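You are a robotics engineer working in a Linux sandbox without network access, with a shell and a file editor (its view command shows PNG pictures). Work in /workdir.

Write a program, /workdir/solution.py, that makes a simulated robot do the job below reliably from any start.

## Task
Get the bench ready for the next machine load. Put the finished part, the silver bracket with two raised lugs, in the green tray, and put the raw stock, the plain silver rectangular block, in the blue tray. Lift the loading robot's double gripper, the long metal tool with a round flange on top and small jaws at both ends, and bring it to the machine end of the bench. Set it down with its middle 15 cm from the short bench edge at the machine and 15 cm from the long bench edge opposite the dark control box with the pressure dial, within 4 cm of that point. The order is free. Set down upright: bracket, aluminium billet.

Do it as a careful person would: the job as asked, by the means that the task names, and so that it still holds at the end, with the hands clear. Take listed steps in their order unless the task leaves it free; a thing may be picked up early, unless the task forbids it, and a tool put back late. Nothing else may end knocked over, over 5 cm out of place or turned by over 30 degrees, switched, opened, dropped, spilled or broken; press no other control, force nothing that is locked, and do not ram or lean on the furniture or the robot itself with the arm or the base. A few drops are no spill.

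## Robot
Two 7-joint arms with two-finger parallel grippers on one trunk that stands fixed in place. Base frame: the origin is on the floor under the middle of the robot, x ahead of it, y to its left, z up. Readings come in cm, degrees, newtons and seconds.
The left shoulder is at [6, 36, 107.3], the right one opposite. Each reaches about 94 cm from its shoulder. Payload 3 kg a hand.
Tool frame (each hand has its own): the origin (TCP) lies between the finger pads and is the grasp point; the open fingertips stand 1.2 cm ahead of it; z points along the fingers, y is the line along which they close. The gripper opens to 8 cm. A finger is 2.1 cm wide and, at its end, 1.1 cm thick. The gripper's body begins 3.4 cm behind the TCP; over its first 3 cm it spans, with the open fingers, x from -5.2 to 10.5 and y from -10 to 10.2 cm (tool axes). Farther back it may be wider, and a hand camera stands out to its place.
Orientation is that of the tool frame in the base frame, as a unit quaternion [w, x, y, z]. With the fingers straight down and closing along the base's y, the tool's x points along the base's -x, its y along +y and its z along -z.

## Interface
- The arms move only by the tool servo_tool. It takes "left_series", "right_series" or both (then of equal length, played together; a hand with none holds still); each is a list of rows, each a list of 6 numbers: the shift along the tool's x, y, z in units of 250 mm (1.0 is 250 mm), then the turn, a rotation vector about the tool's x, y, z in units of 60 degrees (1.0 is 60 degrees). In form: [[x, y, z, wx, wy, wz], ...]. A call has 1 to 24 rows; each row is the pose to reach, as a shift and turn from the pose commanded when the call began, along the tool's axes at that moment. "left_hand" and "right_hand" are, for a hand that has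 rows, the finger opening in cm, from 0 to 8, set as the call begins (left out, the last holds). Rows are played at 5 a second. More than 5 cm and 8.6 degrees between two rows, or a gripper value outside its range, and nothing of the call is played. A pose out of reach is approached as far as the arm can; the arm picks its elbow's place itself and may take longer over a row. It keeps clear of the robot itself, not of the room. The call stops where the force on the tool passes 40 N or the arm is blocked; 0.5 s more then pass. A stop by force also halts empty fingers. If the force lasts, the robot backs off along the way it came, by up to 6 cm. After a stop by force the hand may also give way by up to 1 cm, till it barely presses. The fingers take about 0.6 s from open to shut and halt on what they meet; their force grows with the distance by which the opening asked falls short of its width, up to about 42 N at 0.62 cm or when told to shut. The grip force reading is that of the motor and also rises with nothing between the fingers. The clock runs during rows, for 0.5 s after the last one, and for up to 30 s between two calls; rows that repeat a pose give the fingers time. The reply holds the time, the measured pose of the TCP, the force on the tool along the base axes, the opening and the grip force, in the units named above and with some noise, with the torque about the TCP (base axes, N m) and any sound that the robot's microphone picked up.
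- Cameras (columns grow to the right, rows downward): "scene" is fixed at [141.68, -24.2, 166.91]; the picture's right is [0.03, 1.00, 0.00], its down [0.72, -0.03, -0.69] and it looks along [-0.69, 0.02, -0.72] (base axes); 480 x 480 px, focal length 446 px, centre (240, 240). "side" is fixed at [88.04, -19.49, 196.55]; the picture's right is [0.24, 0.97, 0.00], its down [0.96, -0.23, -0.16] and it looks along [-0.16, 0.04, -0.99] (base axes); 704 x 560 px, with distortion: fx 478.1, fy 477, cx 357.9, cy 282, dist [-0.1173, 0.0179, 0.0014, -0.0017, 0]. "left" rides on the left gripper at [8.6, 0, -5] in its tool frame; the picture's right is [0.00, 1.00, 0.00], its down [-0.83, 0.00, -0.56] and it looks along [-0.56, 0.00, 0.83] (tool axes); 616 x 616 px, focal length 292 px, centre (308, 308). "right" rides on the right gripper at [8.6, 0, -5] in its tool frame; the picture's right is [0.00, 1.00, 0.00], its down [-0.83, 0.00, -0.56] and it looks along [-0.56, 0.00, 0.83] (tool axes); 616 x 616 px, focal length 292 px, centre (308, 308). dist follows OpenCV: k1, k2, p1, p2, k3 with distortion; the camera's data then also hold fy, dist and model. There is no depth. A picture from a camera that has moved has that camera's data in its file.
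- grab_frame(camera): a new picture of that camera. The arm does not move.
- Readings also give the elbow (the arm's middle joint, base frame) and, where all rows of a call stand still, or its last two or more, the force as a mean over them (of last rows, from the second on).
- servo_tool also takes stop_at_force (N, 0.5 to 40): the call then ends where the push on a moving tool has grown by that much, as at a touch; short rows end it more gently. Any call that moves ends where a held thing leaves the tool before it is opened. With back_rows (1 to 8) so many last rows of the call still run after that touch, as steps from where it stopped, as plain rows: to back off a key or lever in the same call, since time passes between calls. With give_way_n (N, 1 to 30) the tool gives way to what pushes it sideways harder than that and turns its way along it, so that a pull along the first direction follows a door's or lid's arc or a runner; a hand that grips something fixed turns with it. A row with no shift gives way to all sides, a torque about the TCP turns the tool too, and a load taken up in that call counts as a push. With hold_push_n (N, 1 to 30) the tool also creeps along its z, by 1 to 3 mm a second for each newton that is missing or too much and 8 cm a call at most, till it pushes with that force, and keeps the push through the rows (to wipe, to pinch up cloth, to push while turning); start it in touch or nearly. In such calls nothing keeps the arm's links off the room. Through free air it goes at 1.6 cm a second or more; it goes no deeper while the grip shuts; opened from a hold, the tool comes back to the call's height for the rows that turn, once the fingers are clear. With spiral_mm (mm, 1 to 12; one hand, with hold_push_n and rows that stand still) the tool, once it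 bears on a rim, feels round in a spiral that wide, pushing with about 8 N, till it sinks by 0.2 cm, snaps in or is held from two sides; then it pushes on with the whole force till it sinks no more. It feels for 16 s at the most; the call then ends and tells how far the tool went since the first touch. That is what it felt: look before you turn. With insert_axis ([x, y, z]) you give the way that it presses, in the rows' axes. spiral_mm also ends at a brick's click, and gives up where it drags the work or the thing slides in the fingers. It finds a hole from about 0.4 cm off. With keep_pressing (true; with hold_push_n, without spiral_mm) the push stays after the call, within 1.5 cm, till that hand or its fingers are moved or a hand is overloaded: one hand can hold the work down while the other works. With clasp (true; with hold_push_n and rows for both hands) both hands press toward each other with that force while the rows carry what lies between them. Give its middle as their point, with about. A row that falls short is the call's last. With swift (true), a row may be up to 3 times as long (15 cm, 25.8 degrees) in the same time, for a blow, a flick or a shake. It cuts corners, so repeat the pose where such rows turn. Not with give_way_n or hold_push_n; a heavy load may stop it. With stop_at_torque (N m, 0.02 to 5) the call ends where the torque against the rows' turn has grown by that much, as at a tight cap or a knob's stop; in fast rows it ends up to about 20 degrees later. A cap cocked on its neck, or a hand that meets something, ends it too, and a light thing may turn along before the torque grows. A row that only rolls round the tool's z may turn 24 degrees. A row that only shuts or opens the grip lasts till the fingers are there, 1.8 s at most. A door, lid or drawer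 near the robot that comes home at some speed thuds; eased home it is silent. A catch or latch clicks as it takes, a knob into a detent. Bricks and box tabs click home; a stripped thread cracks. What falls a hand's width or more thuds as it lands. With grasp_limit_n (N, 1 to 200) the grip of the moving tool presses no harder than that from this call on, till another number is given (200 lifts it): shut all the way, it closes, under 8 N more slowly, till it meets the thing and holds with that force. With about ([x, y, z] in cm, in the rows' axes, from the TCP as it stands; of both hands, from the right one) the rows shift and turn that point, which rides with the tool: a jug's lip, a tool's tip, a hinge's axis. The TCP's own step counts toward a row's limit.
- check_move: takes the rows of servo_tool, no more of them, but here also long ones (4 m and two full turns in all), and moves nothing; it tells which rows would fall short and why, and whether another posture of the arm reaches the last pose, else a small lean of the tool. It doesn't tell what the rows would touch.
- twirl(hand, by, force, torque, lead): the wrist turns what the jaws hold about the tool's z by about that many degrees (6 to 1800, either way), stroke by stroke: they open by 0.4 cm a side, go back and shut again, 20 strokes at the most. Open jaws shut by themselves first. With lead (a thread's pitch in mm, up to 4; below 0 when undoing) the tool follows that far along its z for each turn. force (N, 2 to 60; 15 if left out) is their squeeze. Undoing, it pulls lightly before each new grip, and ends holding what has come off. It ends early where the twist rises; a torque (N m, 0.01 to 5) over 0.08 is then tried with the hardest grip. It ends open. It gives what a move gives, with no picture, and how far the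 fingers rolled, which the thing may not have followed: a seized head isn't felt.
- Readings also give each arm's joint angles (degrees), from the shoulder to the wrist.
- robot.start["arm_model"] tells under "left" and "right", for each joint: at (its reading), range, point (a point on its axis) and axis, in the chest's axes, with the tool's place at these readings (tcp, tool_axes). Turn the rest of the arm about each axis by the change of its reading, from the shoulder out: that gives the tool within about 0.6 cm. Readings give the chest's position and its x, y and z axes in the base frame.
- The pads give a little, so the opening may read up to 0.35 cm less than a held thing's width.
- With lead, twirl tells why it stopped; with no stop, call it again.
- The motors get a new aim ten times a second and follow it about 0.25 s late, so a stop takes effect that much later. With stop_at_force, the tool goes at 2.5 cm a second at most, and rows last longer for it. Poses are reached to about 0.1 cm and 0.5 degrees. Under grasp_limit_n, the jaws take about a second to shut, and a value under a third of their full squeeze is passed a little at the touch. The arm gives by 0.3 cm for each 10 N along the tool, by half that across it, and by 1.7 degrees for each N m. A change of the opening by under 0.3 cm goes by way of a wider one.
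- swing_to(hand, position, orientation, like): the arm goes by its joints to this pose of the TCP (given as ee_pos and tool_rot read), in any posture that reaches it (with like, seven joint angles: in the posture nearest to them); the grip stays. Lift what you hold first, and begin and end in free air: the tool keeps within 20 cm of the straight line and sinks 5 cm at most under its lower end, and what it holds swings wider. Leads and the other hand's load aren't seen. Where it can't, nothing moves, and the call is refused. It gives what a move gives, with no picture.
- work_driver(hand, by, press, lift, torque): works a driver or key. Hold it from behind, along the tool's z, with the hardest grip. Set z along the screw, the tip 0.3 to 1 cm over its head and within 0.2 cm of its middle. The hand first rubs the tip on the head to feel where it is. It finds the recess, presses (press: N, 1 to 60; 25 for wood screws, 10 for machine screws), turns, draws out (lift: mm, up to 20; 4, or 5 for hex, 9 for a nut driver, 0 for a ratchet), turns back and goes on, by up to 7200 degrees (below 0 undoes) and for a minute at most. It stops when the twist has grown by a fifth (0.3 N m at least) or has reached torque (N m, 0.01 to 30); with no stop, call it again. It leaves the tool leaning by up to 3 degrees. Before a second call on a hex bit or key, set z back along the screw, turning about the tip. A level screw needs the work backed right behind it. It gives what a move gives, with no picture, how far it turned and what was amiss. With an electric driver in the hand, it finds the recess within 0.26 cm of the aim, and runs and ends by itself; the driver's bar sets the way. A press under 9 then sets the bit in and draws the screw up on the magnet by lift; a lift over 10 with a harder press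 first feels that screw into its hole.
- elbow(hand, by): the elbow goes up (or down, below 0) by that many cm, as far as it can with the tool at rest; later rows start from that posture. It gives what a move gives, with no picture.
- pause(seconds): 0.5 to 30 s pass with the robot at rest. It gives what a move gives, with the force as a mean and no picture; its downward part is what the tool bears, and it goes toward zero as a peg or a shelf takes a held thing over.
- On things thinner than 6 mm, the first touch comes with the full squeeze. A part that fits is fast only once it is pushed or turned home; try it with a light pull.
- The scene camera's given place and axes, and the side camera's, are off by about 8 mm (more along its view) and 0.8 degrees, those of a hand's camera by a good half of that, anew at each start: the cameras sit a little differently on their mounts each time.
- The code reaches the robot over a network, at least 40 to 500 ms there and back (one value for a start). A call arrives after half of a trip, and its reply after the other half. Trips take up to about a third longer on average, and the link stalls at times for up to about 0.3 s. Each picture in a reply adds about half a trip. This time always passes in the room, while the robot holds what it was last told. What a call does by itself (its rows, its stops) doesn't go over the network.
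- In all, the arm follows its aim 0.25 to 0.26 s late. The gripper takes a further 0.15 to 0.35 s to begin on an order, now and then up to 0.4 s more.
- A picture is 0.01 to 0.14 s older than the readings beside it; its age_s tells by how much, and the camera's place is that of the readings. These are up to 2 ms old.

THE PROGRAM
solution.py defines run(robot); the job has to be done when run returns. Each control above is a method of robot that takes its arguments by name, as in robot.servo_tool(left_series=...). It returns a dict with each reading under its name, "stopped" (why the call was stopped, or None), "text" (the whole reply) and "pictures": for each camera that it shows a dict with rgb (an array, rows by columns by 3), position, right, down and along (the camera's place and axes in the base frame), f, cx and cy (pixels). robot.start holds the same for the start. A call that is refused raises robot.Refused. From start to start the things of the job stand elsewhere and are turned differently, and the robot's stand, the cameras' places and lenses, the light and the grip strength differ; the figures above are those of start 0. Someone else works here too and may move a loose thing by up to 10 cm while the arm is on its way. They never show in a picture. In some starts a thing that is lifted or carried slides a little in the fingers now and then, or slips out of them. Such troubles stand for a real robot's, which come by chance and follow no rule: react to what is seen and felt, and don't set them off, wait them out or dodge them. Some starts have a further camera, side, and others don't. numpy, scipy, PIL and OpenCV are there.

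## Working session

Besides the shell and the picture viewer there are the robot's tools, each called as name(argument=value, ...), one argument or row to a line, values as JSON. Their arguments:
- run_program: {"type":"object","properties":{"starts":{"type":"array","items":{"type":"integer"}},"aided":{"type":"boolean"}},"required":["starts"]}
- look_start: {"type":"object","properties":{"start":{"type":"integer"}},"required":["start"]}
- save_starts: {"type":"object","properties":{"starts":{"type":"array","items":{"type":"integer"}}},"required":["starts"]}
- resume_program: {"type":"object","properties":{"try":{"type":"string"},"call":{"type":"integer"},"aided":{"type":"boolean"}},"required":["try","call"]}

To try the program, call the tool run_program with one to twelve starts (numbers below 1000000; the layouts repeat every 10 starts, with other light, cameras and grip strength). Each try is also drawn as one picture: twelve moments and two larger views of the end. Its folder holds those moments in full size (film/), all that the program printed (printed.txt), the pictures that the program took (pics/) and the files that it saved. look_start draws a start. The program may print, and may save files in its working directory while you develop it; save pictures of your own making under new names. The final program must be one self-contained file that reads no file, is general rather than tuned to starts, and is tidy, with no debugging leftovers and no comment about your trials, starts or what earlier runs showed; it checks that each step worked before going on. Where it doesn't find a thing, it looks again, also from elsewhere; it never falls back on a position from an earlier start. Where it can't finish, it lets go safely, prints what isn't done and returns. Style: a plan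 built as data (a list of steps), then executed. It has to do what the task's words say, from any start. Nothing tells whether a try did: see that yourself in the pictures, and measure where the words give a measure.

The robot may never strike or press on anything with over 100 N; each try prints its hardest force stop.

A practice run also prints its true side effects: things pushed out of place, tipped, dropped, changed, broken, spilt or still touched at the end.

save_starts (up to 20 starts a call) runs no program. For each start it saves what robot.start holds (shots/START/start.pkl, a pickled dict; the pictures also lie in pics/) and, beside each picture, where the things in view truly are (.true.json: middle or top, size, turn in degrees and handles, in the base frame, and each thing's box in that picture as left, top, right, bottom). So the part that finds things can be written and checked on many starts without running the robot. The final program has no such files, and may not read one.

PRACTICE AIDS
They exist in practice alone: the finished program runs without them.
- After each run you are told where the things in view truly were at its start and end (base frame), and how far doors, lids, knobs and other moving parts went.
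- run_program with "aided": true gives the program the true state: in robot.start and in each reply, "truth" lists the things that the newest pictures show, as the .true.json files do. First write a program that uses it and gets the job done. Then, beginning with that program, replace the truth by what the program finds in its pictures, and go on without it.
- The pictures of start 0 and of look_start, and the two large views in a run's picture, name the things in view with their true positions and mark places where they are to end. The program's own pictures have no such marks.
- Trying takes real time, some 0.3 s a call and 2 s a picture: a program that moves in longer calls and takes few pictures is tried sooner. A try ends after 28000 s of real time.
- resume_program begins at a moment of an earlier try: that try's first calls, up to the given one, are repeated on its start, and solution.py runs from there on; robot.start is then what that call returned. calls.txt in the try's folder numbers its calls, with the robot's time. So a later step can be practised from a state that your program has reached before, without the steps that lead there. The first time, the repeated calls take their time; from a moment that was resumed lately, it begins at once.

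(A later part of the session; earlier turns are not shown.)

View /workdir/v.png

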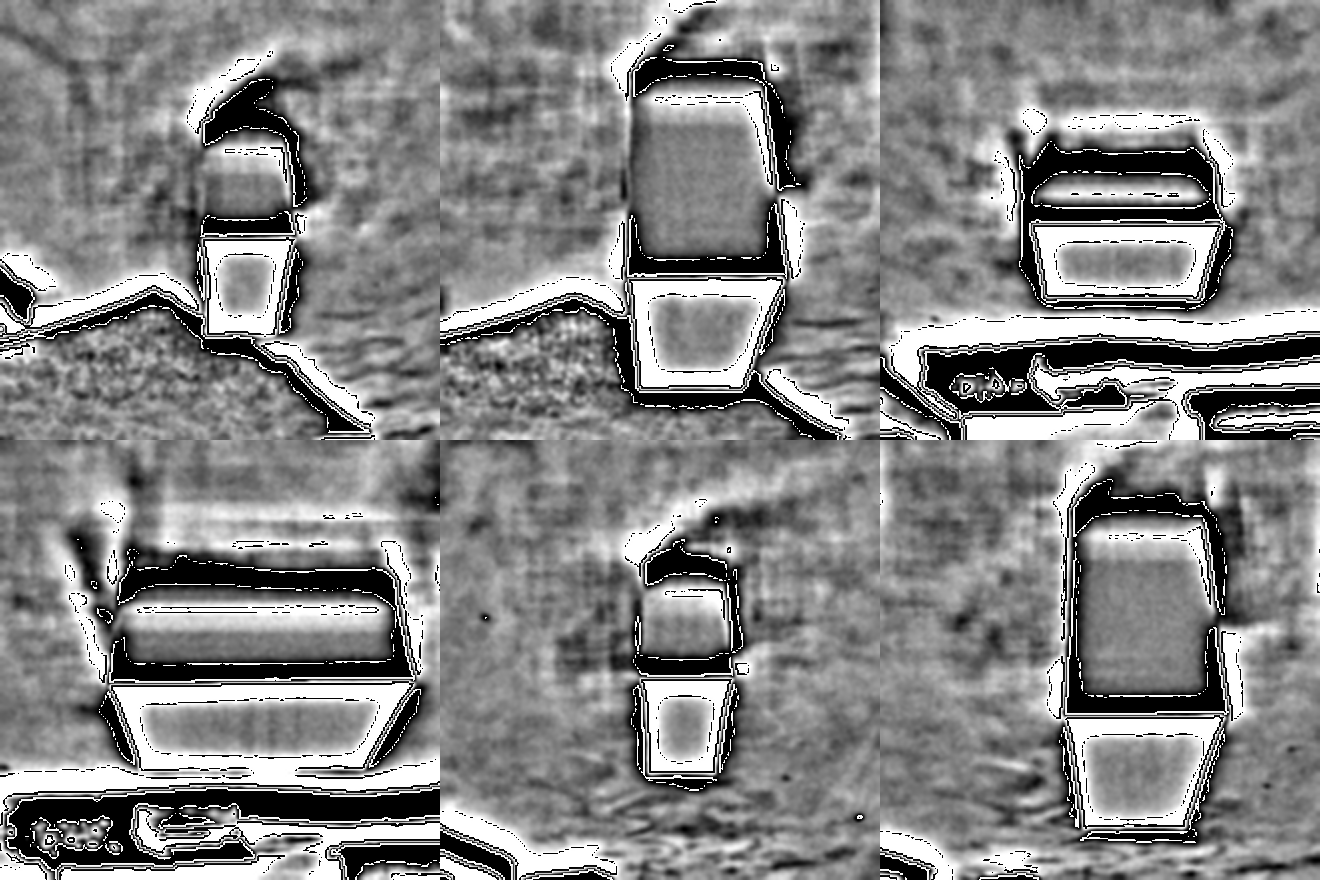

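run_program(
  starts=[35,36,37,38,39,40,41,42],
  aided=true,
)

```text
start 35: the program ran to its end; ended at 256 s after 86 calls; force stops 0; side effects: none; picture: runs/008_start35/film.png
truly, at the start (base frame, cm): clamped bracket middle [54.5, 17.0, 86.8], turned 139.0 degrees; out tray top [85.0, -22.0, 85.4], turned 180.0 degrees; aluminium billet middle [51.4, -12.8, 87.0], turned -50.0 degrees; tray top [88.8, -46.3, 85.4], turned -165.0 degrees; double gripper middle [60.8, -31.6, 87.3], turned -38.0 degrees; loading bench top top [84.0, -10.0, 85.0], turned -180.0 degrees; first gripper left jaw middle [53.3, -25.7, 86.3], slid to 0.0 (shut 0.0, open 0.5); first gripper right jaw middle [55.1, -23.4, 86.3], slid to 0.0 (shut 0.0, open 0.5); second gripper left jaw middle [68.3, -37.6, 86.3], slid to 0.0 (shut 0.0, open 0.5); second gripper right jaw middle [70.1, -35.3, 86.3], slid to 0.0 (shut 0.0, open 0.5); chip brush middle [80.5, 1.2, 85.8], turned -90.0 degrees
truly, at the end (base frame, cm): clamped bracket middle [85.0, -22.2, 87.2], turned 139.0 degrees; out tray top [85.0, -22.0, 85.4], turned 180.0 degrees; aluminium billet middle [86.2, -44.0, 87.4], turned -50.0 degrees; tray top [88.8, -46.3, 85.4], turned -165.0 degrees; double gripper middle [62.2, -66.9, 87.3], turned -38.0 degrees; loading bench top top [84.0, -10.0, 85.0], turned -180.0 degrees; first gripper right jaw middle [56.4, -58.7, 86.3], slid to 0.0 (shut 0.0, open 0.5); first gripper left jaw middle [54.6, -61.0, 86.3], slid to 0.0 (shut 0.0, open 0.5)
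truly, parts that move: first gripper left jaw slides from 0 (shut) to 5 (open) mm: 0 at the start, 0 to 0 on the way, 0 at the end; first gripper right jaw slides from 0 (shut) to 5 (open) mm: 0 at the start, 0 to 0 on the way, 0 at the end; second gripper left jaw slides from 0 (shut) to 5 (open) mm: 0 at the start, 0 to 0 on the way, 0 at the end; second gripper right jaw slides from 0 (shut) to 5 (open) mm: 0 at the start, 0 to 0 on the way, 0 at the end; gauge lift lever turns from 0 (shut) to 55 (open) degrees: -0 at the start, -0 to -0 on the way, -0 at the end; spray bottle trigger turns from 0 (shut) to 20 (open) degrees: -0 at the start, -0 to -0 on the way, -0 at the end; gauge plunger slides from 0 (shut) to 25 (open) mm: -0 at the start, -0 to -0 on the way, -0 at the end; air valve turns from 0 (shut) to 90 (open) degrees: 90 at the start, 90 to 90 on the way, 90 at the end

start 36: the program ran to its end; ended at 458 s after 162 calls; force stops 0; side effects: none; picture: runs/008_start36/film.png
truly, at the start (base frame, cm): clamped bracket middle [58.5, 28.6, 86.8], turned -68.0 degrees; out tray top [93.2, -17.4, 85.4], turned 107.0 degrees; aluminium billet middle [66.3, 23.0, 87.0], turned -5.0 degrees; tray top [87.2, -49.7, 85.4], turned -121.0 degrees; double gripper middle [65.6, -8.2, 87.3], turned -123.0 degrees; loading bench top top [84.0, 0.0, 85.0], turned -180.0 degrees; second gripper left jaw middle [60.4, -16.3, 86.3], slid to 0.0 (shut 0.0, open 0.5); second gripper right jaw middle [62.9, -17.9, 86.3], slid to 0.0 (shut 0.0, open 0.5); first gripper left jaw middle [70.7, -0.1, 86.3], slid to 0.0 (shut 0.0, open 0.5); first gripper right jaw middle [73.2, -1.7, 86.3], slid to 0.0 (shut 0.0, open 0.5); chip brush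 middle [80.5, 11.2, 85.8], turned -90.0 degrees
truly, at the end (base frame, cm): clamped bracket middle [89.3, -15.4, 87.2], turned -74.0 degrees; out tray top [93.2, -17.4, 85.4], turned 107.0 degrees; aluminium billet middle [87.4, -49.7, 87.4], turned -13.0 degrees; tray top [87.2, -49.7, 85.4], turned -121.0 degrees; double gripper middle [61.8, -54.8, 87.3], turned -122.0 degrees; loading bench top top [84.0, 0.0, 85.0], turned -180.0 degrees; second gripper left jaw middle [56.7, -62.9, 86.3], slid to 0.0 (shut 0.0, open 0.5); first gripper left jaw middle [66.8, -46.6, 86.3], slid to 0.0 (shut 0.0, open 0.5); second gripper right jaw middle [59.2, -64.4, 86.3], slid to 0.0 (shut 0.0, open 0.5); first gripper right jaw middle [69.3, -48.2, 86.3], slid to 0.0 (shut 0.0, open 0.5)
truly, parts that move: second gripper left jaw slides from 0 (shut) to 5 (open) mm: 0 at the start, 0 to 0 on the way, 0 at the end; second gripper right jaw slides from 0 (shut) to 5 (open) mm: 0 at the start, 0 to 0 on the way, 0 at the end; first gripper left jaw slides from 0 (shut) to 5 (open) mm: 0 at the start, 0 to 0 on the way, 0 at the end; first gripper right jaw slides from 0 (shut) to 5 (open) mm: 0 at the start, 0 to 0 on the way, 0 at the end; gauge lift lever turns from 0 (shut) to 55 (open) degrees: -0 at the start, -0 to -0 on the way, -0 at the end; gauge plunger slides from 0 (shut) to 25 (open) mm: -0 at the start, -0 to -0 on the way, -0 at the end; air valve turns from 0 (shut) to 90 (open) degrees: 90 at the start, 90 to 90 on the way, 90 at the end; load tilt button slides from 0 (shut) to 4 (open) mm: -0 at the start, -0 to -0 on the way, -0 at the end
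double gripper: stopped in row 7 (right hand): the held thing left the | double gripper: stopped in row 7 (right hand): the held thing left the | bracket: it is not where it was; looking again | billet: stopped in row 2 (right hand): the held thing left the tool; t

start 37: the program ran to its end; ended at 265 s after 88 calls; force stops 0; side effects: none; picture: runs/008_start37/film.png
truly, at the start (base frame, cm): clamped bracket middle [52.7, 3.3, 86.8], turned 74.0 degrees; out tray top [85.0, -17.0, 85.4], turned 180.0 degrees; aluminium billet middle [66.2, 7.9, 87.0], turned -6.0 degrees; tray top [96.0, -40.9, 85.4], turned 174.0 degrees; double gripper middle [59.8, -19.3, 87.3], turned -24.0 degrees; loading bench top top [84.0, -5.0, 85.0], turned -180.0 degrees; second gripper left jaw middle [68.6, -23.2, 86.3], slid to 0.0 (shut 0.0, open 0.5); first gripper left jaw middle [51.0, -15.5, 86.3], slid to 0.0 (shut 0.0, open 0.5); second gripper right jaw middle [69.8, -20.5, 86.3], slid to 0.0 (shut 0.0, open 0.5); first gripper right jaw middle [52.2, -12.8, 86.3], slid to 0.0 (shut 0.0, open 0.5); finished parts tray middle [85.0, -17.0, 86.2], turned 180.0 degrees
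truly, at the end (base frame, cm): clamped bracket middle [84.9, -17.1, 87.2], turned 74.0 degrees; out tray top [85.0, -17.0, 85.4], turned -180.0 degrees; aluminium billet middle [92.9, -41.5, 87.4], turned -6.0 degrees; tray top [96.0, -40.9, 85.4], turned 174.0 degrees; double gripper middle [62.5, -61.9, 87.3], turned -23.0 degrees; loading bench top top [84.0, -5.0, 85.0], turned -180.0 degrees; first gripper right jaw middle [54.9, -55.4, 86.3], slid to 0.0 (shut 0.0, open 0.5); first gripper left jaw middle [53.7, -58.1, 86.3], slid to 0.0 (shut 0.0, open 0.5)
truly, parts that move: second gripper left jaw slides from 0 (shut) to 5 (open) mm: 0 at the start, 0 to 0 on the way, 0 at the end; first gripper left jaw slides from 0 (shut) to 5 (open) mm: 0 at the start, 0 to 0 on the way, 0 at the end; second gripper right jaw slides from 0 (shut) to 5 (open) mm: 0 at the start, 0 to 0 on the way, 0 at the end; first gripper right jaw slides from 0 (shut) to 5 (open) mm: 0 at the start, 0 to 0 on the way, 0 at the end; gauge lift lever turns from 0 (shut) to 55 (open) degrees: -0 at the start, -0 to -0 on the way, -0 at the end; gauge plunger slides from 0 (shut) to 25 (open) mm: -0 at the start, -0 to -0 on the way, -0 at the end; air valve turns from 0 (shut) to 90 (open) degrees: 90 at the start, 90 to 90 on the way, 90 at the end; load tilt button slides from 0 (shut) to 4 (open) mm: -0 at the start, -0 to -0 on the way, -0 at the end

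start 38: the program ran to its end; ended at 375 s after 133 calls; force stops 0; side effects: none; picture: runs/008_start38/film.png
truly, at the start (base frame, cm): clamped bracket middle [61.9, 32.8, 86.8], turned 2.0 degrees; out tray top [80.6, -21.0, 85.4], turned -11.0 degrees; aluminium billet middle [52.6, 17.8, 87.0], turned -168.0 degrees; tray top [99.1, -51.9, 85.4], turned 10.0 degrees; double gripper middle [57.4, -0.5, 87.3], turned -149.0 degrees; loading bench top top [84.0, 0.0, 85.0], turned -180.0 degrees; first gripper left jaw middle [65.6, 4.5, 86.3], slid to 0.0 (shut 0.0, open 0.5); first gripper right jaw middle [67.1, 2.0, 86.3], slid to 0.0 (shut 0.0, open 0.5); chip brush middle [80.5, 11.2, 85.8], turned -90.0 degrees; second gripper right jaw middle [50.6, -7.9, 86.3], slid to 0.0 (shut 0.0, open 0.5); sponge middle [87.5, 18.0, 86.6]; second gripper left jaw middle [49.1, -5.4, 86.3], slid to 0.0 (shut 0.0, open 0.5); finished parts tray middle [80.6, -21.0, 86.2], turned -11.0 degrees; cleaning cloth middle [85.3, 35.3, 85.1]
truly, at the end (base frame, cm): clamped bracket middle [80.7, -21.2, 87.2], turned 2.0 degrees; out tray top [80.6, -21.0, 85.4], turned -11.0 degrees; aluminium billet middle [94.5, -48.8, 87.4], turned 177.0 degrees; tray top [99.1, -51.9, 85.4], turned 10.0 degrees; double gripper middle [62.5, -54.6, 87.3], turned -149.0 degrees; loading bench top top [84.0, 0.0, 85.0], turned -180.0 degrees; second gripper left jaw middle [54.3, -59.5, 86.3], slid to 0.0 (shut 0.0, open 0.5); second gripper right jaw middle [55.8, -62.0, 86.3], slid to 0.0 (shut 0.0, open 0.5); first gripper left jaw middle [70.7, -49.6, 86.3], slid to 0.0 (shut 0.0, open 0.5); first gripper right jaw middle [72.2, -52.1, 86.3],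 slid to 0.0 (shut 0.0, open 0.5)
truly, parts that move: first gripper left jaw slides from 0 (shut) to 5 (open) mm: 0 at the start, 0 to 0 on the way, 0 at the end; first gripper right jaw slides from 0 (shut) to 5 (open) mm: 0 at the start, 0 to 0 on the way, 0 at the end; second gripper right jaw slides from 0 (shut) to 5 (open) mm: 0 at the start, 0 to 0 on the way, 0 at the end; second gripper left jaw slides from 0 (shut) to 5 (open) mm: 0 at the start, 0 to 0 on the way, 0 at the end; gauge lift lever turns from 0 (shut) to 55 (open) degrees: -0 at the start, -0 to -0 on the way, -0 at the end; load tilt button slides from 0 (shut) to 4 (open) mm: -0 at the start, -0 to -0 on the way, -0 at the end; level button slides from 0 (shut) to 4 (open) mm: -0 at the start, -0 to -0 on the way, -0 at the end; air valve turns from 0 (shut) to 90 (open) degrees: 90 at the start, 90 to 90 on the way, 90 at the end

start 39: the program ran to its end; ended at 826 s after 260 calls; force stops 0; side effects: right door is still touched; pressed on console with the arm or base; picture: runs/008_start39/film.png
truly, at the start (base frame, cm): clamped bracket middle [63.1, 25.4, 86.8], turned -169.0 degrees; out tray top [85.0, -12.0, 85.4], turned 180.0 degrees; aluminium billet middle [70.9, -16.5, 87.0], turned 98.0 degrees; tray top [95.8, -51.2, 85.4], turned -56.0 degrees; double gripper middle [63.3, -30.3, 87.3], turned -133.0 degrees; loading bench top top [84.0, 0.0, 85.0], turned -180.0 degrees; second gripper left jaw middle [56.9, -37.4, 86.3], slid to 0.0 (shut 0.0, open 0.5); second gripper right jaw middle [59.0, -39.3, 86.3], slid to 0.0 (shut 0.0, open 0.5); chip brush middle [80.5, 11.2, 85.8], turned -90.0 degrees; first gripper left jaw middle [69.8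, -23.3, 86.3], slid to 0.0 (shut 0.0, open 0.5); first gripper right jaw middle [71.9, -25.2, 86.3], slid to 0.0 (shut 0.0, open 0.5); finished parts tray middle [85.0, -12.0, 86.2], turned 180.0 degrees; sponge middle [87.5, 18.0, 86.6]
truly, at the end (base frame, cm): clamped bracket middle [83.0, -14.0, 87.2], turned 176.0 degrees; out tray top [85.0, -12.0, 85.4], turned 180.0 degrees; aluminium billet middle [91.4, -51.8, 87.4], turned 159.0 degrees; tray top [95.8, -51.2, 85.4], turned -56.0 degrees; double gripper middle [61.9, -54.7, 87.3], turned -132.0 degrees; loading bench top top [84.0, 0.0, 85.0], turned -180.0 degrees; second gripper left jaw middle [55.5, -61.8, 86.3], slid to 0.0 (shut 0.0, open 0.5); first gripper left jaw middle [68.4, -47.6, 86.3], slid to 0.0 (shut 0.0, open 0.5); second gripper right jaw middle [57.6, -63.7, 86.3], slid to 0.0 (shut 0.0, open 0.5); first gripper right jaw middle [70.5, -49.6, 86.3], slid to 0.0 (shut 0.0, open 0.5)
truly, parts that move: second gripper left jaw slides from 0 (shut) to 5 (open) mm: 0 at the start, 0 to 0 on the way, 0 at the end; second gripper right jaw slides from 0 (shut) to 5 (open) mm: 0 at the start, 0 to 0 on the way, 0 at the end; first gripper left jaw slides from 0 (shut) to 5 (open) mm: 0 at the start, 0 to 0 on the way, 0 at the end; first gripper right jaw slides from 0 (shut) to 5 (open) mm: 0 at the start, 0 to 0 on the way, 0 at the end; gauge lift lever turns from 0 (shut) to 55 (open) degrees: -0 at the start, -0 to -0 on the way, -0 at the end; air valve turns from 0 (shut) to 90 (open) degrees: 90 at the start, 90 to 90 on the way, 90 at the end; load tilt button slides from 0 (shut) to 4 (open) mm: -0 at the start, -0 to -0 on the way, -0 at the end; gauge plunger slides from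 0 (shut) to 25 (open) mm: -0 at the start, -0 to -0 on the way, -0 at the end
hand): the arm wa | a viewpoint was not reached: stopped in row 3 (right hand): the arm wa | billet: stopped in row 3 (right hand): the arm was blocked; the comman | a viewpoint was not reached: stopped in row 3 (right hand): the arm wa | a viewpoint was not reached: stopped in row 2 (right hand): the arm wa | billet: stopped in row 3 (right hand): the arm was blocked; the comman | a viewpoint was not reached: stopped in row 2 (right hand): the arm wa | a viewpoint was not reached: stopped in row 2 (right hand): the arm wa | billet: stopped in row 2 (right hand): the arm was blocked; the comman | a viewpoint was not reached: stopped in row 3 (right hand): the arm wa | a viewpoint was not reached: stopped in row 2 (right hand): the arm wa | billet: stopped in row 2 (right hand): the arm was blocked (upper arm  | a viewpoint was not reached: stopped in row 3 (right hand): the arm wa | a viewpoint was not reached: stopped in row 3 (right hand): the arm wa | billet: stopped in row 3 (right hand): the arm was blocked (forearm on | a viewpoint was not reached: stopped in row 2 (right hand): the arm wa | a viewpoint was not reached: stopped in row 2 (right hand): the arm wa | billet: stopped in row 3 (right hand): the arm was blocked; the comman | a viewpoint was not reached: stopped in row 2 (right hand): the arm wa | a viewpoint was not reached: stopped in row 2 (right hand): the arm wa | billet: stopped in row 3 (right hand): the arm was blocked (upper arm  | a viewpoint was not reached: stopped in row 2 (right hand): the arm wa | a viewpoint was not reached: stopped in row 2 (right hand): the arm wa | billet: stopped in row 2 (right hand): the arm was blocked (upper arm  | a viewpoint was not reached: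 stopped in row 3 (right hand): the arm wa | a viewpoint was not reached: stopped in row 2 (right hand): the arm wa | billet: stopped in row 3 (right hand): the arm was blocked; the comman | a viewpoint was not reached: stopped in row 3 (right hand): the arm wa | a viewpoint was not reached: stopped in row 3 (right hand): the arm wa | billet: stopped in row 3 (right hand): the arm was blocked; the comman | a viewpoint was not reached: stopped in row 3 (right hand): the arm wa | a viewpoint was not reached: stopped in row 2 (right hand): the arm wa | billet: stopped in row 3 (right hand): the arm was blocked; the comman | NOT DONE: see the billet at its place | take the hands clear: stopped in row 2 (right hand): the arm was block | NOT DONE: take the hands clear

start 40: the program ran to its end; ended at 374 s after 106 calls; force stops 0; side effects: none; picture: runs/008_start40/film.png
truly, at the start (base frame, cm): clamped bracket middle [62.6, 8.9, 86.8], turned -99.0 degrees; out tray top [79.7, -15.4, 85.4], turned -87.0 degrees; aluminium billet middle [68.7, 15.9, 87.0], turned 56.0 degrees; tray top [91.4, -53.8, 85.4], turned -110.0 degrees; double gripper middle [59.0, -28.5, 87.3], turned -109.0 degrees; loading bench top top [84.0, -5.0, 85.0], turned -180.0 degrees; second gripper left jaw middle [55.9, -37.6, 86.3], slid to 0.0 (shut 0.0, open 0.5); second gripper right jaw middle [58.6, -38.5, 86.3], slid to 0.0 (shut 0.0, open 0.5); first gripper left jaw middle [62.2, -19.5, 86.3], slid to 0.0 (shut 0.0, open 0.5); first gripper right jaw middle [64.9, -20.4, 86.3], slid to 0.0 (shut 0.0, open 0.5); chip brush middle [80.5, 6.2, 85.8], turned -90.0 degrees; sponge middle [87.5, 13.0, 86.6]; finished parts tray middle [79.7, -15.4, 86.2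], turned -87.0 degrees
truly, at the end (base frame, cm): clamped bracket middle [79.7, -15.2, 87.2], turned -99.0 degrees; out tray top [79.7, -15.4, 85.4], turned -87.0 degrees; aluminium billet middle [88.4, -52.6, 87.4], turned -3.0 degrees; tray top [91.4, -53.8, 85.4], turned -110.0 degrees; double gripper middle [61.8, -60.1, 87.3], turned -109.0 degrees; loading bench top top [84.0, -5.0, 85.0], turned -180.0 degrees; first gripper left jaw middle [64.9, -51.1, 86.3], slid to 0.0 (shut 0.0, open 0.5); first gripper right jaw middle [67.7, -52.0, 86.3], slid to 0.0 (shut 0.0, open 0.5); second gripper left jaw middle [58.6, -69.2, 86.3], slid to 0.0 (shut 0.0, open 0.5); second gripper right jaw middle [61.4, -70.1, 86.3], slid to 0.0 (shut 0.0, open 0.5)
truly, parts that move: second gripper left jaw slides from 0 (shut) to 5 (open) mm: 0 at the start, 0 to 0 on the way, 0 at the end; second gripper right jaw slides from 0 (shut) to 5 (open) mm: 0 at the start, 0 to 0 on the way, 0 at the end; first gripper left jaw slides from 0 (shut) to 5 (open) mm: 0 at the start, 0 to 0 on the way, 0 at the end; first gripper right jaw slides from 0 (shut) to 5 (open) mm: 0 at the start, 0 to 0 on the way, 0 at the end; gauge lift lever turns from 0 (shut) to 55 (open) degrees: -0 at the start, -0 to -0 on the way, -0 at the end; gauge plunger slides from 0 (shut) to 25 (open) mm: -0 at the start, -0 to -0 on the way, -0 at the end; air valve turns from 0 (shut) to 90 (open) degrees: 90 at the start, 90 to 90 on the way, 90 at the end; load tilt button slides from 0 (shut) to 4 (open) mm: -0 at the start, -0 to -0 on the way, -0 at the end

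start 41: the program ran to its end; ended at 251 s after 86 calls; force stops 0; side effects: none; picture: runs/008_start41/film.png
truly, at the start (base frame, cm): clamped bracket middle [66.6, 18.1, 86.8], turned 84.0 degrees; out tray top [85.0, -12.0, 85.4], turned 180.0 degrees; aluminium billet middle [58.1, -2.7, 87.0], turned -46.0 degrees; tray top [84.7, -52.2, 85.4], turned 165.0 degrees; double gripper middle [64.3, -17.7, 87.3], turned -84.0 degrees; loading bench top top [84.0, 0.0, 85.0], turned -180.0 degrees; second gripper left jaw middle [65.3, -27.2, 86.3], slid to 0.0 (shut 0.0, open 0.5); first gripper left jaw middle [63.2, -8.1, 86.3], slid to 0.0 (shut 0.0, open 0.5); first gripper right jaw middle [66.1, -7.8, 86.3], slid to 0.0 (shut 0.0, open 0.5); second gripper right jaw middle [68.2, -26.9, 86.3], slid to 0.0 (shut 0.0, open 0.5); chip brush middle [80.5, 11.2, 85.8], turned -90.0 degrees; sponge middle [87.5, 18.0, 86.6]; blank parts tray middle [84.7, -52.2, 86.2], turned 165.0 degrees
truly, at the end (base frame, cm): clamped bracket middle [85.1, -11.9, 87.2], turned 85.0 degrees; out tray top [85.0, -12.0, 85.4], turned -180.0 degrees; aluminium billet middle [84.8, -52.2, 87.4], turned -45.0 degrees; tray top [84.7, -52.2, 85.4], turned 165.0 degrees; double gripper middle [61.6, -55.8, 87.3], turned -83.0 degrees; loading bench top top [84.0, 0.0, 85.0], turned -180.0 degrees; first gripper left jaw middle [60.5, -46.3, 86.3], slid to 0.0 (shut 0.0, open 0.5); first gripper right jaw middle [63.4, -46.0, 86.3], slid to 0.0 (shut 0.0, open 0.5); second gripper left jaw middle [62.7, -65.3, 86.3], slid to 0.0 (shut 0.0, open 0.5); second gripper right jaw middle [65.6, -65.0, 86.3], slid to 0.0 (shut 0.0, open 0.5)
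truly, parts that move: second gripper left jaw slides from 0 (shut) to 5 (open) mm: 0 at the start, 0 to 0 on the way, 0 at the end; first gripper left jaw slides from 0 (shut) to 5 (open) mm: 0 at the start, 0 to 0 on the way, 0 at the end; first gripper right jaw slides from 0 (shut) to 5 (open) mm: 0 at the start, 0 to 0 on the way, 0 at the end; second gripper right jaw slides from 0 (shut) to 5 (open) mm: 0 at the start, 0 to 0 on the way, 0 at the end; gauge lift lever turns from 0 (shut) to 55 (open) degrees: -0 at the start, -0 to -0 on the way, -0 at the end; gauge plunger slides from 0 (shut) to 25 (open) mm: -0 at the start, -0 to -0 on the way, -0 at the end; air valve turns from 0 (shut) to 90 (open) degrees: 90 at the start, 90 to 90 on the way, 90 at the end; load tilt button slides from 0 (shut) to 4 (open) mm: -0 at the start, -0 to -0 on the way, -0 at the end

start 42: the program ran to its end; ended at 248 s after 87 calls; force stops 0; side effects: none; picture: runs/008_start42/film.png
truly, at the start (base frame, cm): clamped bracket middle [73.5, 0.0, 86.8], turned -134.0 degrees; out tray top [82.4, -17.1, 85.4], turned 102.0 degrees; aluminium billet middle [53.3, -7.7, 87.0], turned -9.0 degrees; tray top [91.9, -48.3, 85.4], turned -129.0 degrees; double gripper middle [56.2, -40.2, 87.3], turned -117.0 degrees; loading bench top top [84.0, -5.0, 85.0], turned -180.0 degrees; second gripper left jaw middle [51.9, -48.8, 86.3], slid to 0.0 (shut 0.0, open 0.5); second gripper right jaw middle [54.5, -50.1, 86.3], slid to 0.0 (shut 0.0, open 0.5); chip brush middle [80.5, 6.2, 85.8], turned -90.0 degrees; first gripper left jaw middle [60.5, -31.7, 86.3], slid to 0.0 (shut 0.0, open 0.5); first gripper right jaw middle [63.1, -33.0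, 86.3], slid to 0.0 (shut 0.0, open 0.5); finished parts tray middle [82.4, -17.1, 86.2], turned 102.0 degrees; sponge middle [87.5, 13.0, 86.6]
truly, at the end (base frame, cm): clamped bracket middle [81.5, -17.3, 87.2], turned -134.0 degrees; out tray top [82.4, -17.1, 85.4], turned 102.0 degrees; aluminium billet middle [89.6, -47.8, 87.4], turned -8.0 degrees; tray top [91.9, -48.3, 85.4], turned -129.0 degrees; double gripper middle [61.8, -60.1, 87.3], turned -117.0 degrees; loading bench top top [84.0, -5.0, 85.0], turned -180.0 degrees; first gripper left jaw middle [66.1, -51.5, 86.3], slid to 0.0 (shut 0.0, open 0.5); first gripper right jaw middle [68.7, -52.8, 86.3], slid to 0.0 (shut 0.0, open 0.5); second gripper left jaw middle [57.5, -68.6, 86.3], slid to 0.0 (shut 0.0, open 0.5); second gripper right jaw middle [60.1, -69.9, 86.3], slid to 0.0 (shut 0.0, open 0.5)
truly, parts that move: second gripper left jaw slides from 0 (shut) to 5 (open) mm: 0 at the start, 0 to 0 on the way, 0 at the end; second gripper right jaw slides from 0 (shut) to 5 (open) mm: 0 at the start, 0 to 0 on the way, 0 at the end; first gripper left jaw slides from 0 (shut) to 5 (open) mm: 0 at the start, 0 to 0 on the way, 0 at the end; first gripper right jaw slides from 0 (shut) to 5 (open) mm: 0 at the start, 0 to 0 on the way, 0 at the end; gauge lift lever turns from 0 (shut) to 55 (open) degrees: -0 at the start, -0 to -0 on the way, -0 at the end; spray bottle trigger turns from 0 (shut) to 20 (open) degrees: -0 at the start, -0 to -0 on the way, -0 at the end; gauge plunger slides from 0 (shut) to 25 (open) mm: -0 at the start, -0 to -0 on the way, -0 at the end; air valve turns from 0 (shut) to 90 (open) degrees: 90 at the start, 90 to 90 on the way, 90 at the end
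```

```bash
cd /workdir; sed -i 's/; the commanded pose.*//' runs/008_*/debug.txt; grep -vE 'still\?|recognise' runs/008_start39/debug.txt | cut -c1-200 | head -50; grep elbow runs/008_*/debug.txt; echo; grep -vE 'still\?' runs/008_start36/debug.txt | cut -c1-170
```

```text
  [21] survey 83s floor 85.14 green tray (85.0,-12.1) yaw 0 st 0 sc 0.94 err 0.07 0.0; blue tray (95.7,-51.2) yaw 124 st 0 sc 0.81 err 0.06 -0.3; bench corner (48.0,-70.7) yaw -0 st 0 sc 0.45; double 
done: look over the bench
  [23] choose 0s right w 6.2 open 8 pick [ 64.4 -31.4  88.5  47.5   0. ] put [ 63.  -55.7  88.5  47.5   0. ] cost 0.2 AtPoint
    [30] t=89.1 right [64.45, -31.22, 88.61] gap 6.16 F [-0.4, 0.5, 0.1] None
    [34] t=100.5 right [63.08, -55.6, 88.63] gap 6.16 F [-1.9, 0.6, -5.8] stopped in row 15 (right hand): the force on the tool changed by as much as was asked
      truth double gripper [61.9, -54.7, 87.3] yaw -132.0 tilt 0
done: bring the double gripper to its place
  [43] choose 2s right w 0.8 open 3.8 pick [ 63.1  25.4  87.7 101.3 -25. ] put [ 83.  -14.   88.1  86.3 -25. ] cost 3.6 InTray
    [51] t=144.9 right [63.17, 25.44, 87.52] gap 0.74 F [-0.2, 0.8, 0.2] None
      truth clamped bracket [83.0, -14.0, 91.9] yaw 176.0 tilt 0
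    [56] t=161.3 right [83.05, -14.0, 87.97] gap 0.74 F [0.8, -1.4, 0.2] stopped in row 15 (right hand): the force on the tool changed by as much as was asked
      truth clamped bracket [83.0, -14.0, 87.2] yaw 176.0 tilt 0
done: bring the bracket to its place
  [61] choose 1s right w 2.2 open 5.2 pick [ 70.9 -16.7  88.   98.5  30. ] put [ 91.4 -51.8  88.4 158.5  30. ] cost 3.7 InTray
    [68] t=184.2 right [70.88, -16.55, 88.03] gap 2.16 F [0.0, -0.1, 0.2] None
      truth aluminium billet [91.3, -51.7, 92.5] yaw 158.0 tilt 0
    [73] t=200.6 right [91.46, -51.78, 88.43] gap 2.16 F [0.5, 0.7, 0.2] stopped in row 15 (right hand): the force on the tool changed by as much as was asked
      truth aluminium billet [91.4, -51.8, 87.4] yaw 159.0 tilt 0
done: bring the billet to its place
done: see the double gripper at its place
  [117] survey 253s floor 84.96 green tray (85.0,-12.1) yaw 0 st 0 sc 0.77 err 0.06 0.0; blue tray (95.8,-51.3) yaw 124 st 0 sc 0.65 err 0.08 -0.5; bench corner (48.0,-70.7) yaw -0 st 0 sc 0.37; doubl
  [138] survey 166s floor 85.05 green tray (85.0,-12.1) yaw -0 st 0 sc 0.66 err 0.06 -0.2; blue tray (95.8,-51.3) yaw 124 st 0 sc 0.51 err 0.09 -0.4; bench corner (48.0,-70.7) yaw -0 st 0 sc 0.24; dou
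done: see the bracket at its place
  [163] survey 8s floor 84.87 
    [176] t=540.2 right [46.49, -40.86, 116.93] gap 7.95 F [0.4, 0.2, -0.8] stopped in row 13 (right hand): the arm was blocked
    [176] note ['the right forearm leant on something, up to 36 N', 'hardest press of base, trunk or arm so far: 34 N', 'stops so far: 1']
a viewpoint was not reached: stopped in row 13 (right hand): the arm was blocked
    [178] t=542.4 right [46.16, -40.63, 116.97] gap 7.95 F [-0.8, 0.3, 0.7] stopped in row 3 (right hand): the arm was blocked (forearm on something outside)
    [178] note ['the right forearm leant on something, up to 65 N', 'hardest press of base, trunk or arm so far: 64 N', 'stops so far: 2']
a viewpoint was not reached: stopped in row 3 (right hand): the arm was blocked (forearm on something outside)
    [180] t=545.3 right [45.98, -40.43, 116.88] gap 7.95 F [-0.4, -0.2, -0.3] stopped in row 3 (right hand): the arm was blocked (forearm on something outside)
    [180] note ['the right forearm leant on something, up to 51 N', 'hardest press of base, trunk or arm so far: 64 N', 'stops so far: 3']
a viewpoint was not reached: stopped in row 3 (right hand): the arm was blocked (forearm on something outside)
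    [182] t=546.8 right [44.72, -41.51, 116.9] gap 7.95 F [0.5, 1.2, 0.3] stopped in row 4 (right hand): the arm was blocked
    [182] note ['the right forearm leant on something, up to 20 N', 'hardest press of base, trunk or arm so far: 64 N', 'stops so far: 4']
a viewpoint was not reached: stopped in row 4 (right hand): the arm was blocked
    [184] t=578.9 right [44.51, -41.73, 116.81] gap 7.95 F [-0.6, 0.8, -0.4] stopped in row 3 (right hand): the arm was blocked (forearm on something outside)
    [184] note ['the right forearm leant on something, up to 35 N', 'hardest press of base, trunk or arm so far: 64 N', 'stops so far: 5']
a viewpoint was not reached: stopped in row 3 (right hand): the arm was blocked (forearm on something outside)
    [186] t=580.2 right [44.13, -42.02, 116.68] gap 7.95 F [-0.4, 1.0, -1.1] stopped in row 3 (right hand): the arm was blocked (upper arm on something outside)
    [186] note ['the right upper arm leant on something, up to 17 N', 'hardest press of base, trunk or arm so far: 64 N', 'stops so far: 6']
a viewpoint was not reached: stopped in row 3 (right hand): the arm was blocked (upper arm on something outside)
    [188] t=588.4 right [45.09, -41.71, 116.69] gap 7.95 F [-0.1, 0.6, 0.8] stopped in row 2 (right hand): the arm was blocked (upper arm on something outside)
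    [188] note ['the right upper arm leant on something, up to 51 N', 'hardest press of base, trunk or arm so far: 64 N', 'stops so far: 7']
a viewpoint was not reached: stopped in row 2 (right hand): the arm was blocked (upper arm on something outside)
    [190] t=590.0 right [44.33, -42.28, 116.66] gap 7.95 F [0.2, 1.1, 0.0] stopped in row 3 (right hand): the arm was blocked
    [190] note ['the right upper arm leant on something, up to 12 N', 'hardest press of base, trunk or arm so far: 64 N', 'stops so far: 8']
a viewpoint was not reached: stopped in row 3 (right hand): the arm was blocked
    [192] t=600.4 right [45.2, -42.03, 116.75] gap 7.95 F [-0.5, 0.7, 0.9] stopped in row 3 (right hand): the arm was blocked (upper arm on something outside)
    [192] note ['the right upper arm leant on something, up to 49 N', 'hardest press of base, trunk or arm so far: 64 N', 'stops so far: 9']
runs/008_start35/debug.txt:elbow y min -50.7
runs/008_start36/debug.txt:elbow y min -53.9
runs/008_start37/debug.txt:elbow y min -49.64
runs/008_start38/debug.txt:elbow y min -51.31
runs/008_start39/debug.txt:elbow y min -55.08
runs/008_start40/debug.txt:elbow y min -50.08
runs/008_start41/debug.txt:elbow y min -44.0
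runs/008_start42/debug.txt:elbow y min -47.83

  [21] recognise 9v 73t 25s double gripper (66.8,-8.9) yaw 58 st 0 sc 0.53 err 1.36 0.7 [(0, 0.21), (0, 0.15), (0, 0.11)]
  [21] recognise 9v 107t 12s billet (66.2,23.0) yaw -5 st 0 sc 0.66 err 0.10 0.2 [(0, 0.33), (0, 0.29), (0, 0.21)]
  [21] recognise 9v 107t 26s bracket (58.4,28.7) yaw 22 st 0 sc 0.59 err 0.11 -0.2 [(0, 0.29), (0, 0.19), (0, 0.21)]
  [21] survey 79s floor 85.02 green tray (93.1,-17.4) yaw 107 st 0 sc 0.90 err 0.10 0.4; blue tray (87.3,-49.7) yaw 59 st 0 sc 0.95 err 0.07 0.2; bench corner (47.9,-70.7
done: look over the bench
  [23] choose 0s right w 6.2 open 8 pick [66.7 -9.  88.4 57.4  0. ] put [ 62.9 -55.7  88.4  57.4   0. ] cost 0.3 AtPoint
    [30] t=88.2 right [66.77, -8.99, 88.45] gap 6.18 F [-2.0, 0.4, 0.2] None
    [31] t=90.6 right [66.77, -9.05, 93.44] gap 0.02 F [0.5, -0.2, 0.1] stopped in row 7 (right hand): the held thing left the tool
double gripper: stopped in row 7 (right hand): the held thing left the tool
  [35] recognise 2v 13t 6s double gripper (66.7,-8.9) yaw 59 st 0 sc 0.63 err 1.31 -0.4 [(0, 0.14), (0, 0.15), (0, 0.13)]
  [36] choose 0s right w 6.2 open 8 pick [66.7 -8.9 88.4 58.6  0. ] put [ 62.9 -55.7  88.4  58.6   0. ] cost 0.2 AtPoint
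    [43] t=118.2 right [66.51, -9.01, 88.41] gap 6.19 F [-1.0, -0.2, -0.3] None
    [44] t=120.7 right [66.62, -9.08, 93.45] gap 0.0 F [-0.2, -0.6, 0.3] stopped in row 7 (right hand): the held thing left the tool
double gripper: stopped in row 7 (right hand): the held thing left the tool
      truth double gripper [65.1, -7.8, 87.3] yaw -122.0 tilt 0
  [48] recognise 2v 14t 5s double gripper (66.2,-8.6) yaw 58 st 0 sc 0.58 err 1.35 0.1 [(0, 0.2), (0, 0.15), (0, 0.13)]
  [49] choose 0s right w 6.2 open 8 pick [66.2 -8.6 88.4 58.1  0. ] put [ 62.9 -55.7  88.4  58.1   0. ] cost 0.2 AtPoint
    [56] t=145.4 right [66.12, -8.71, 88.5] gap 6.19 F [0.0, -0.5, -0.1] None
    [60] t=158.5 right [62.92, -55.68, 88.51] gap 6.16 F [0.2, 0.1, -6.2] stopped in row 16 (right hand): the force on the tool changed by as much as was asked
      truth double gripper [61.8, -54.8, 87.3] yaw -122.0 tilt 0
  [64] recognise 1v 4t 1s double gripper (62.9,-55.5) yaw 58 st 0 sc 0.52 err 1.31 0.3 [(0, 0.16), (0, 0.11), (0, 0.13)]
done: bring the double gripper to its place
  [65] choose 2s right w 0.8 open 3.8 pick [ 58.5  28.7  87.6 201.8  36. ] put [ 91.3 -17.9  88.  201.8  36. ] cost 3.1 InTray
      truth clamped bracket [58.2, 35.0, 86.8] yaw -74.0 tilt 0
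bracket: it is not where it was; looking again
  [76] recognise 2v 12t 6s bracket (58.2,35.1) yaw 16 st 0 sc 0.79 err 0.08 -0.2 [(1, 0.28), (1, 0.21), (1, 0.18)]
    [78] check: right hand would fall short: row 8 (row 8: the arm would meet the other arm; short by 10.7 cm and 310.0 degrees; another posture of the arm reaches th
  [79] choose 4s left w 0.8 open 3.8 pick [58.2 35.1 87.2 15.8  0. ] put [60.   6.  87.2 15.8  0. ] cost 3.1 OnFreeBench
    [86] t=221.9 left [58.19, 35.17, 87.17] gap 0.7 F [0.2, 0.1, -0.2] None
    [90] t=233.7 left [60.07, 6.05, 87.36] gap 0.7 F [-0.5, 0.2, 0.7] stopped in row 14 (left hand): the force on the tool changed by as much as was asked
      truth clamped bracket [60.0, 6.0, 86.8] yaw -74.0 tilt 0
  [94] recognise 1v 4t 2s bracket (60.0,6.1) yaw 16 st 0 sc 0.59 err 0.11 0.1 [(1, 0.16), (1, 0.14), (1, 0.13)]
  [96] choose 3s right w 0.8 open 3.8 pick [ 60.    6.1  87.6  16.1 -25. ] put [ 89.4 -15.4  88.   16.1 -25. ] cost 2.8 InTray
    [103] t=265.0 right [59.95, 6.14, 87.65] gap 0.71 F [-0.9, 0.2, 0.3] None
      truth clamped bracket [89.5, -15.5, 92.1] yaw -74.0 tilt 0
    [108] t=280.8 right [89.37, -15.39, 88.07] gap 0.71 F [0.0, -0.9, 0.5] stopped in row 16 (right hand): the force on the tool changed by as much as was asked
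      truth clamped bracket [89.3, -15.4, 87.2] yaw -74.0 tilt 0
  [112] recognise 1v 5t 2s bracket (89.2,-15.3) yaw 16 st 0 sc 0.64 err 0.10 0.1 [(1, 0.36), (1, 0.24), (1, 0.22)]
done: bring the bracket to its place
  [113] choose 2s right w 2.2 open 5.2 pick [ 66.3  23.   87.8 175.3  22. ] put [ 87.3 -49.7  88.2 175.3  22. ] cost 3.6 InTray
    [121] t=310.0 right [66.12, 23.0, 87.84] gap 2.16 F [-0.2, 0.8, -0.3] None
    [123] t=313.0 right [66.38, 22.47, 93.18] gap 0.0 F [0.7, -0.4, 1.2] stopped in row 2 (right hand): the held thing left the tool
billet: stopped in row 2 (right hand): the held thing left the tool
      truth aluminium billet [67.1, 23.0, 87.0] yaw -13.0 tilt 0
  [129] recognise 2v 12t 6s billet (67.0,23.1) yaw 167 st 0 sc 0.76 err 0.08 0.0 [(2, 0.47), (0, 0.36), (0, 0.26)]
  [131] choose 2s right w 2.2 open 5.2 pick [ 67.2  23.   87.9 167.   36. ] put [ 87.4 -49.7  88.3 167.   36. ] cost 4.4 InTray
    [139] t=359.6 right [67.17, 22.98, 87.92] gap 2.13 F [0.5, -0.5, 0.3] None
      truth aluminium billet [87.2, -49.7, 92.3] yaw -13.0 tilt 1
    [145] t=380.6 right [87.37, -49.72, 88.62] gap 2.13 F [0.0, -0.2, 0.4] stopped in row 13 (right hand): the force on the tool changed by as much as was asked
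      truth aluminium billet [87.4, -49.7, 87.4] yaw -13.0 tilt 0
  [149] tray update blue tray (87.1,-49.7) yaw 59 st 0 sc 0.81 err 0.11 0.1
  [149] recognise 1v 3t 2s billet (87.3,-49.7) yaw 168 st 0 sc 0.72 err 0.12 0.7 [(2, 0.55), (0, 0.43), (2, 0.26)]
done: bring the billet to its place
  [153] recognise 2v 19t 8s double gripper (62.9,-55.5) yaw 58 st 0 sc 0.61 err 1.29 0.1 [(0, 0.21), (0, 0.16), (0, 0.17)]
done: see the double gripper at its place
  [157] recognise 2v 11t 9s bracket (89.2,-15.4) yaw 16 st 0 sc 0.64 err 0.05 0.3 [(1, 0.29), (1, 0.27), (1, 0.26)]
done: see the bracket at its place
  [161] recognise 2v 16t 8s billet (87.2,-49.7) yaw 168 st 0 sc 0.82 err 0.15 0.8 [(1, 0.27), (1, 0.25), (2, 0.44)]
done: see the billet at its place
done: take the hands clear
elbow y min -53.9
```

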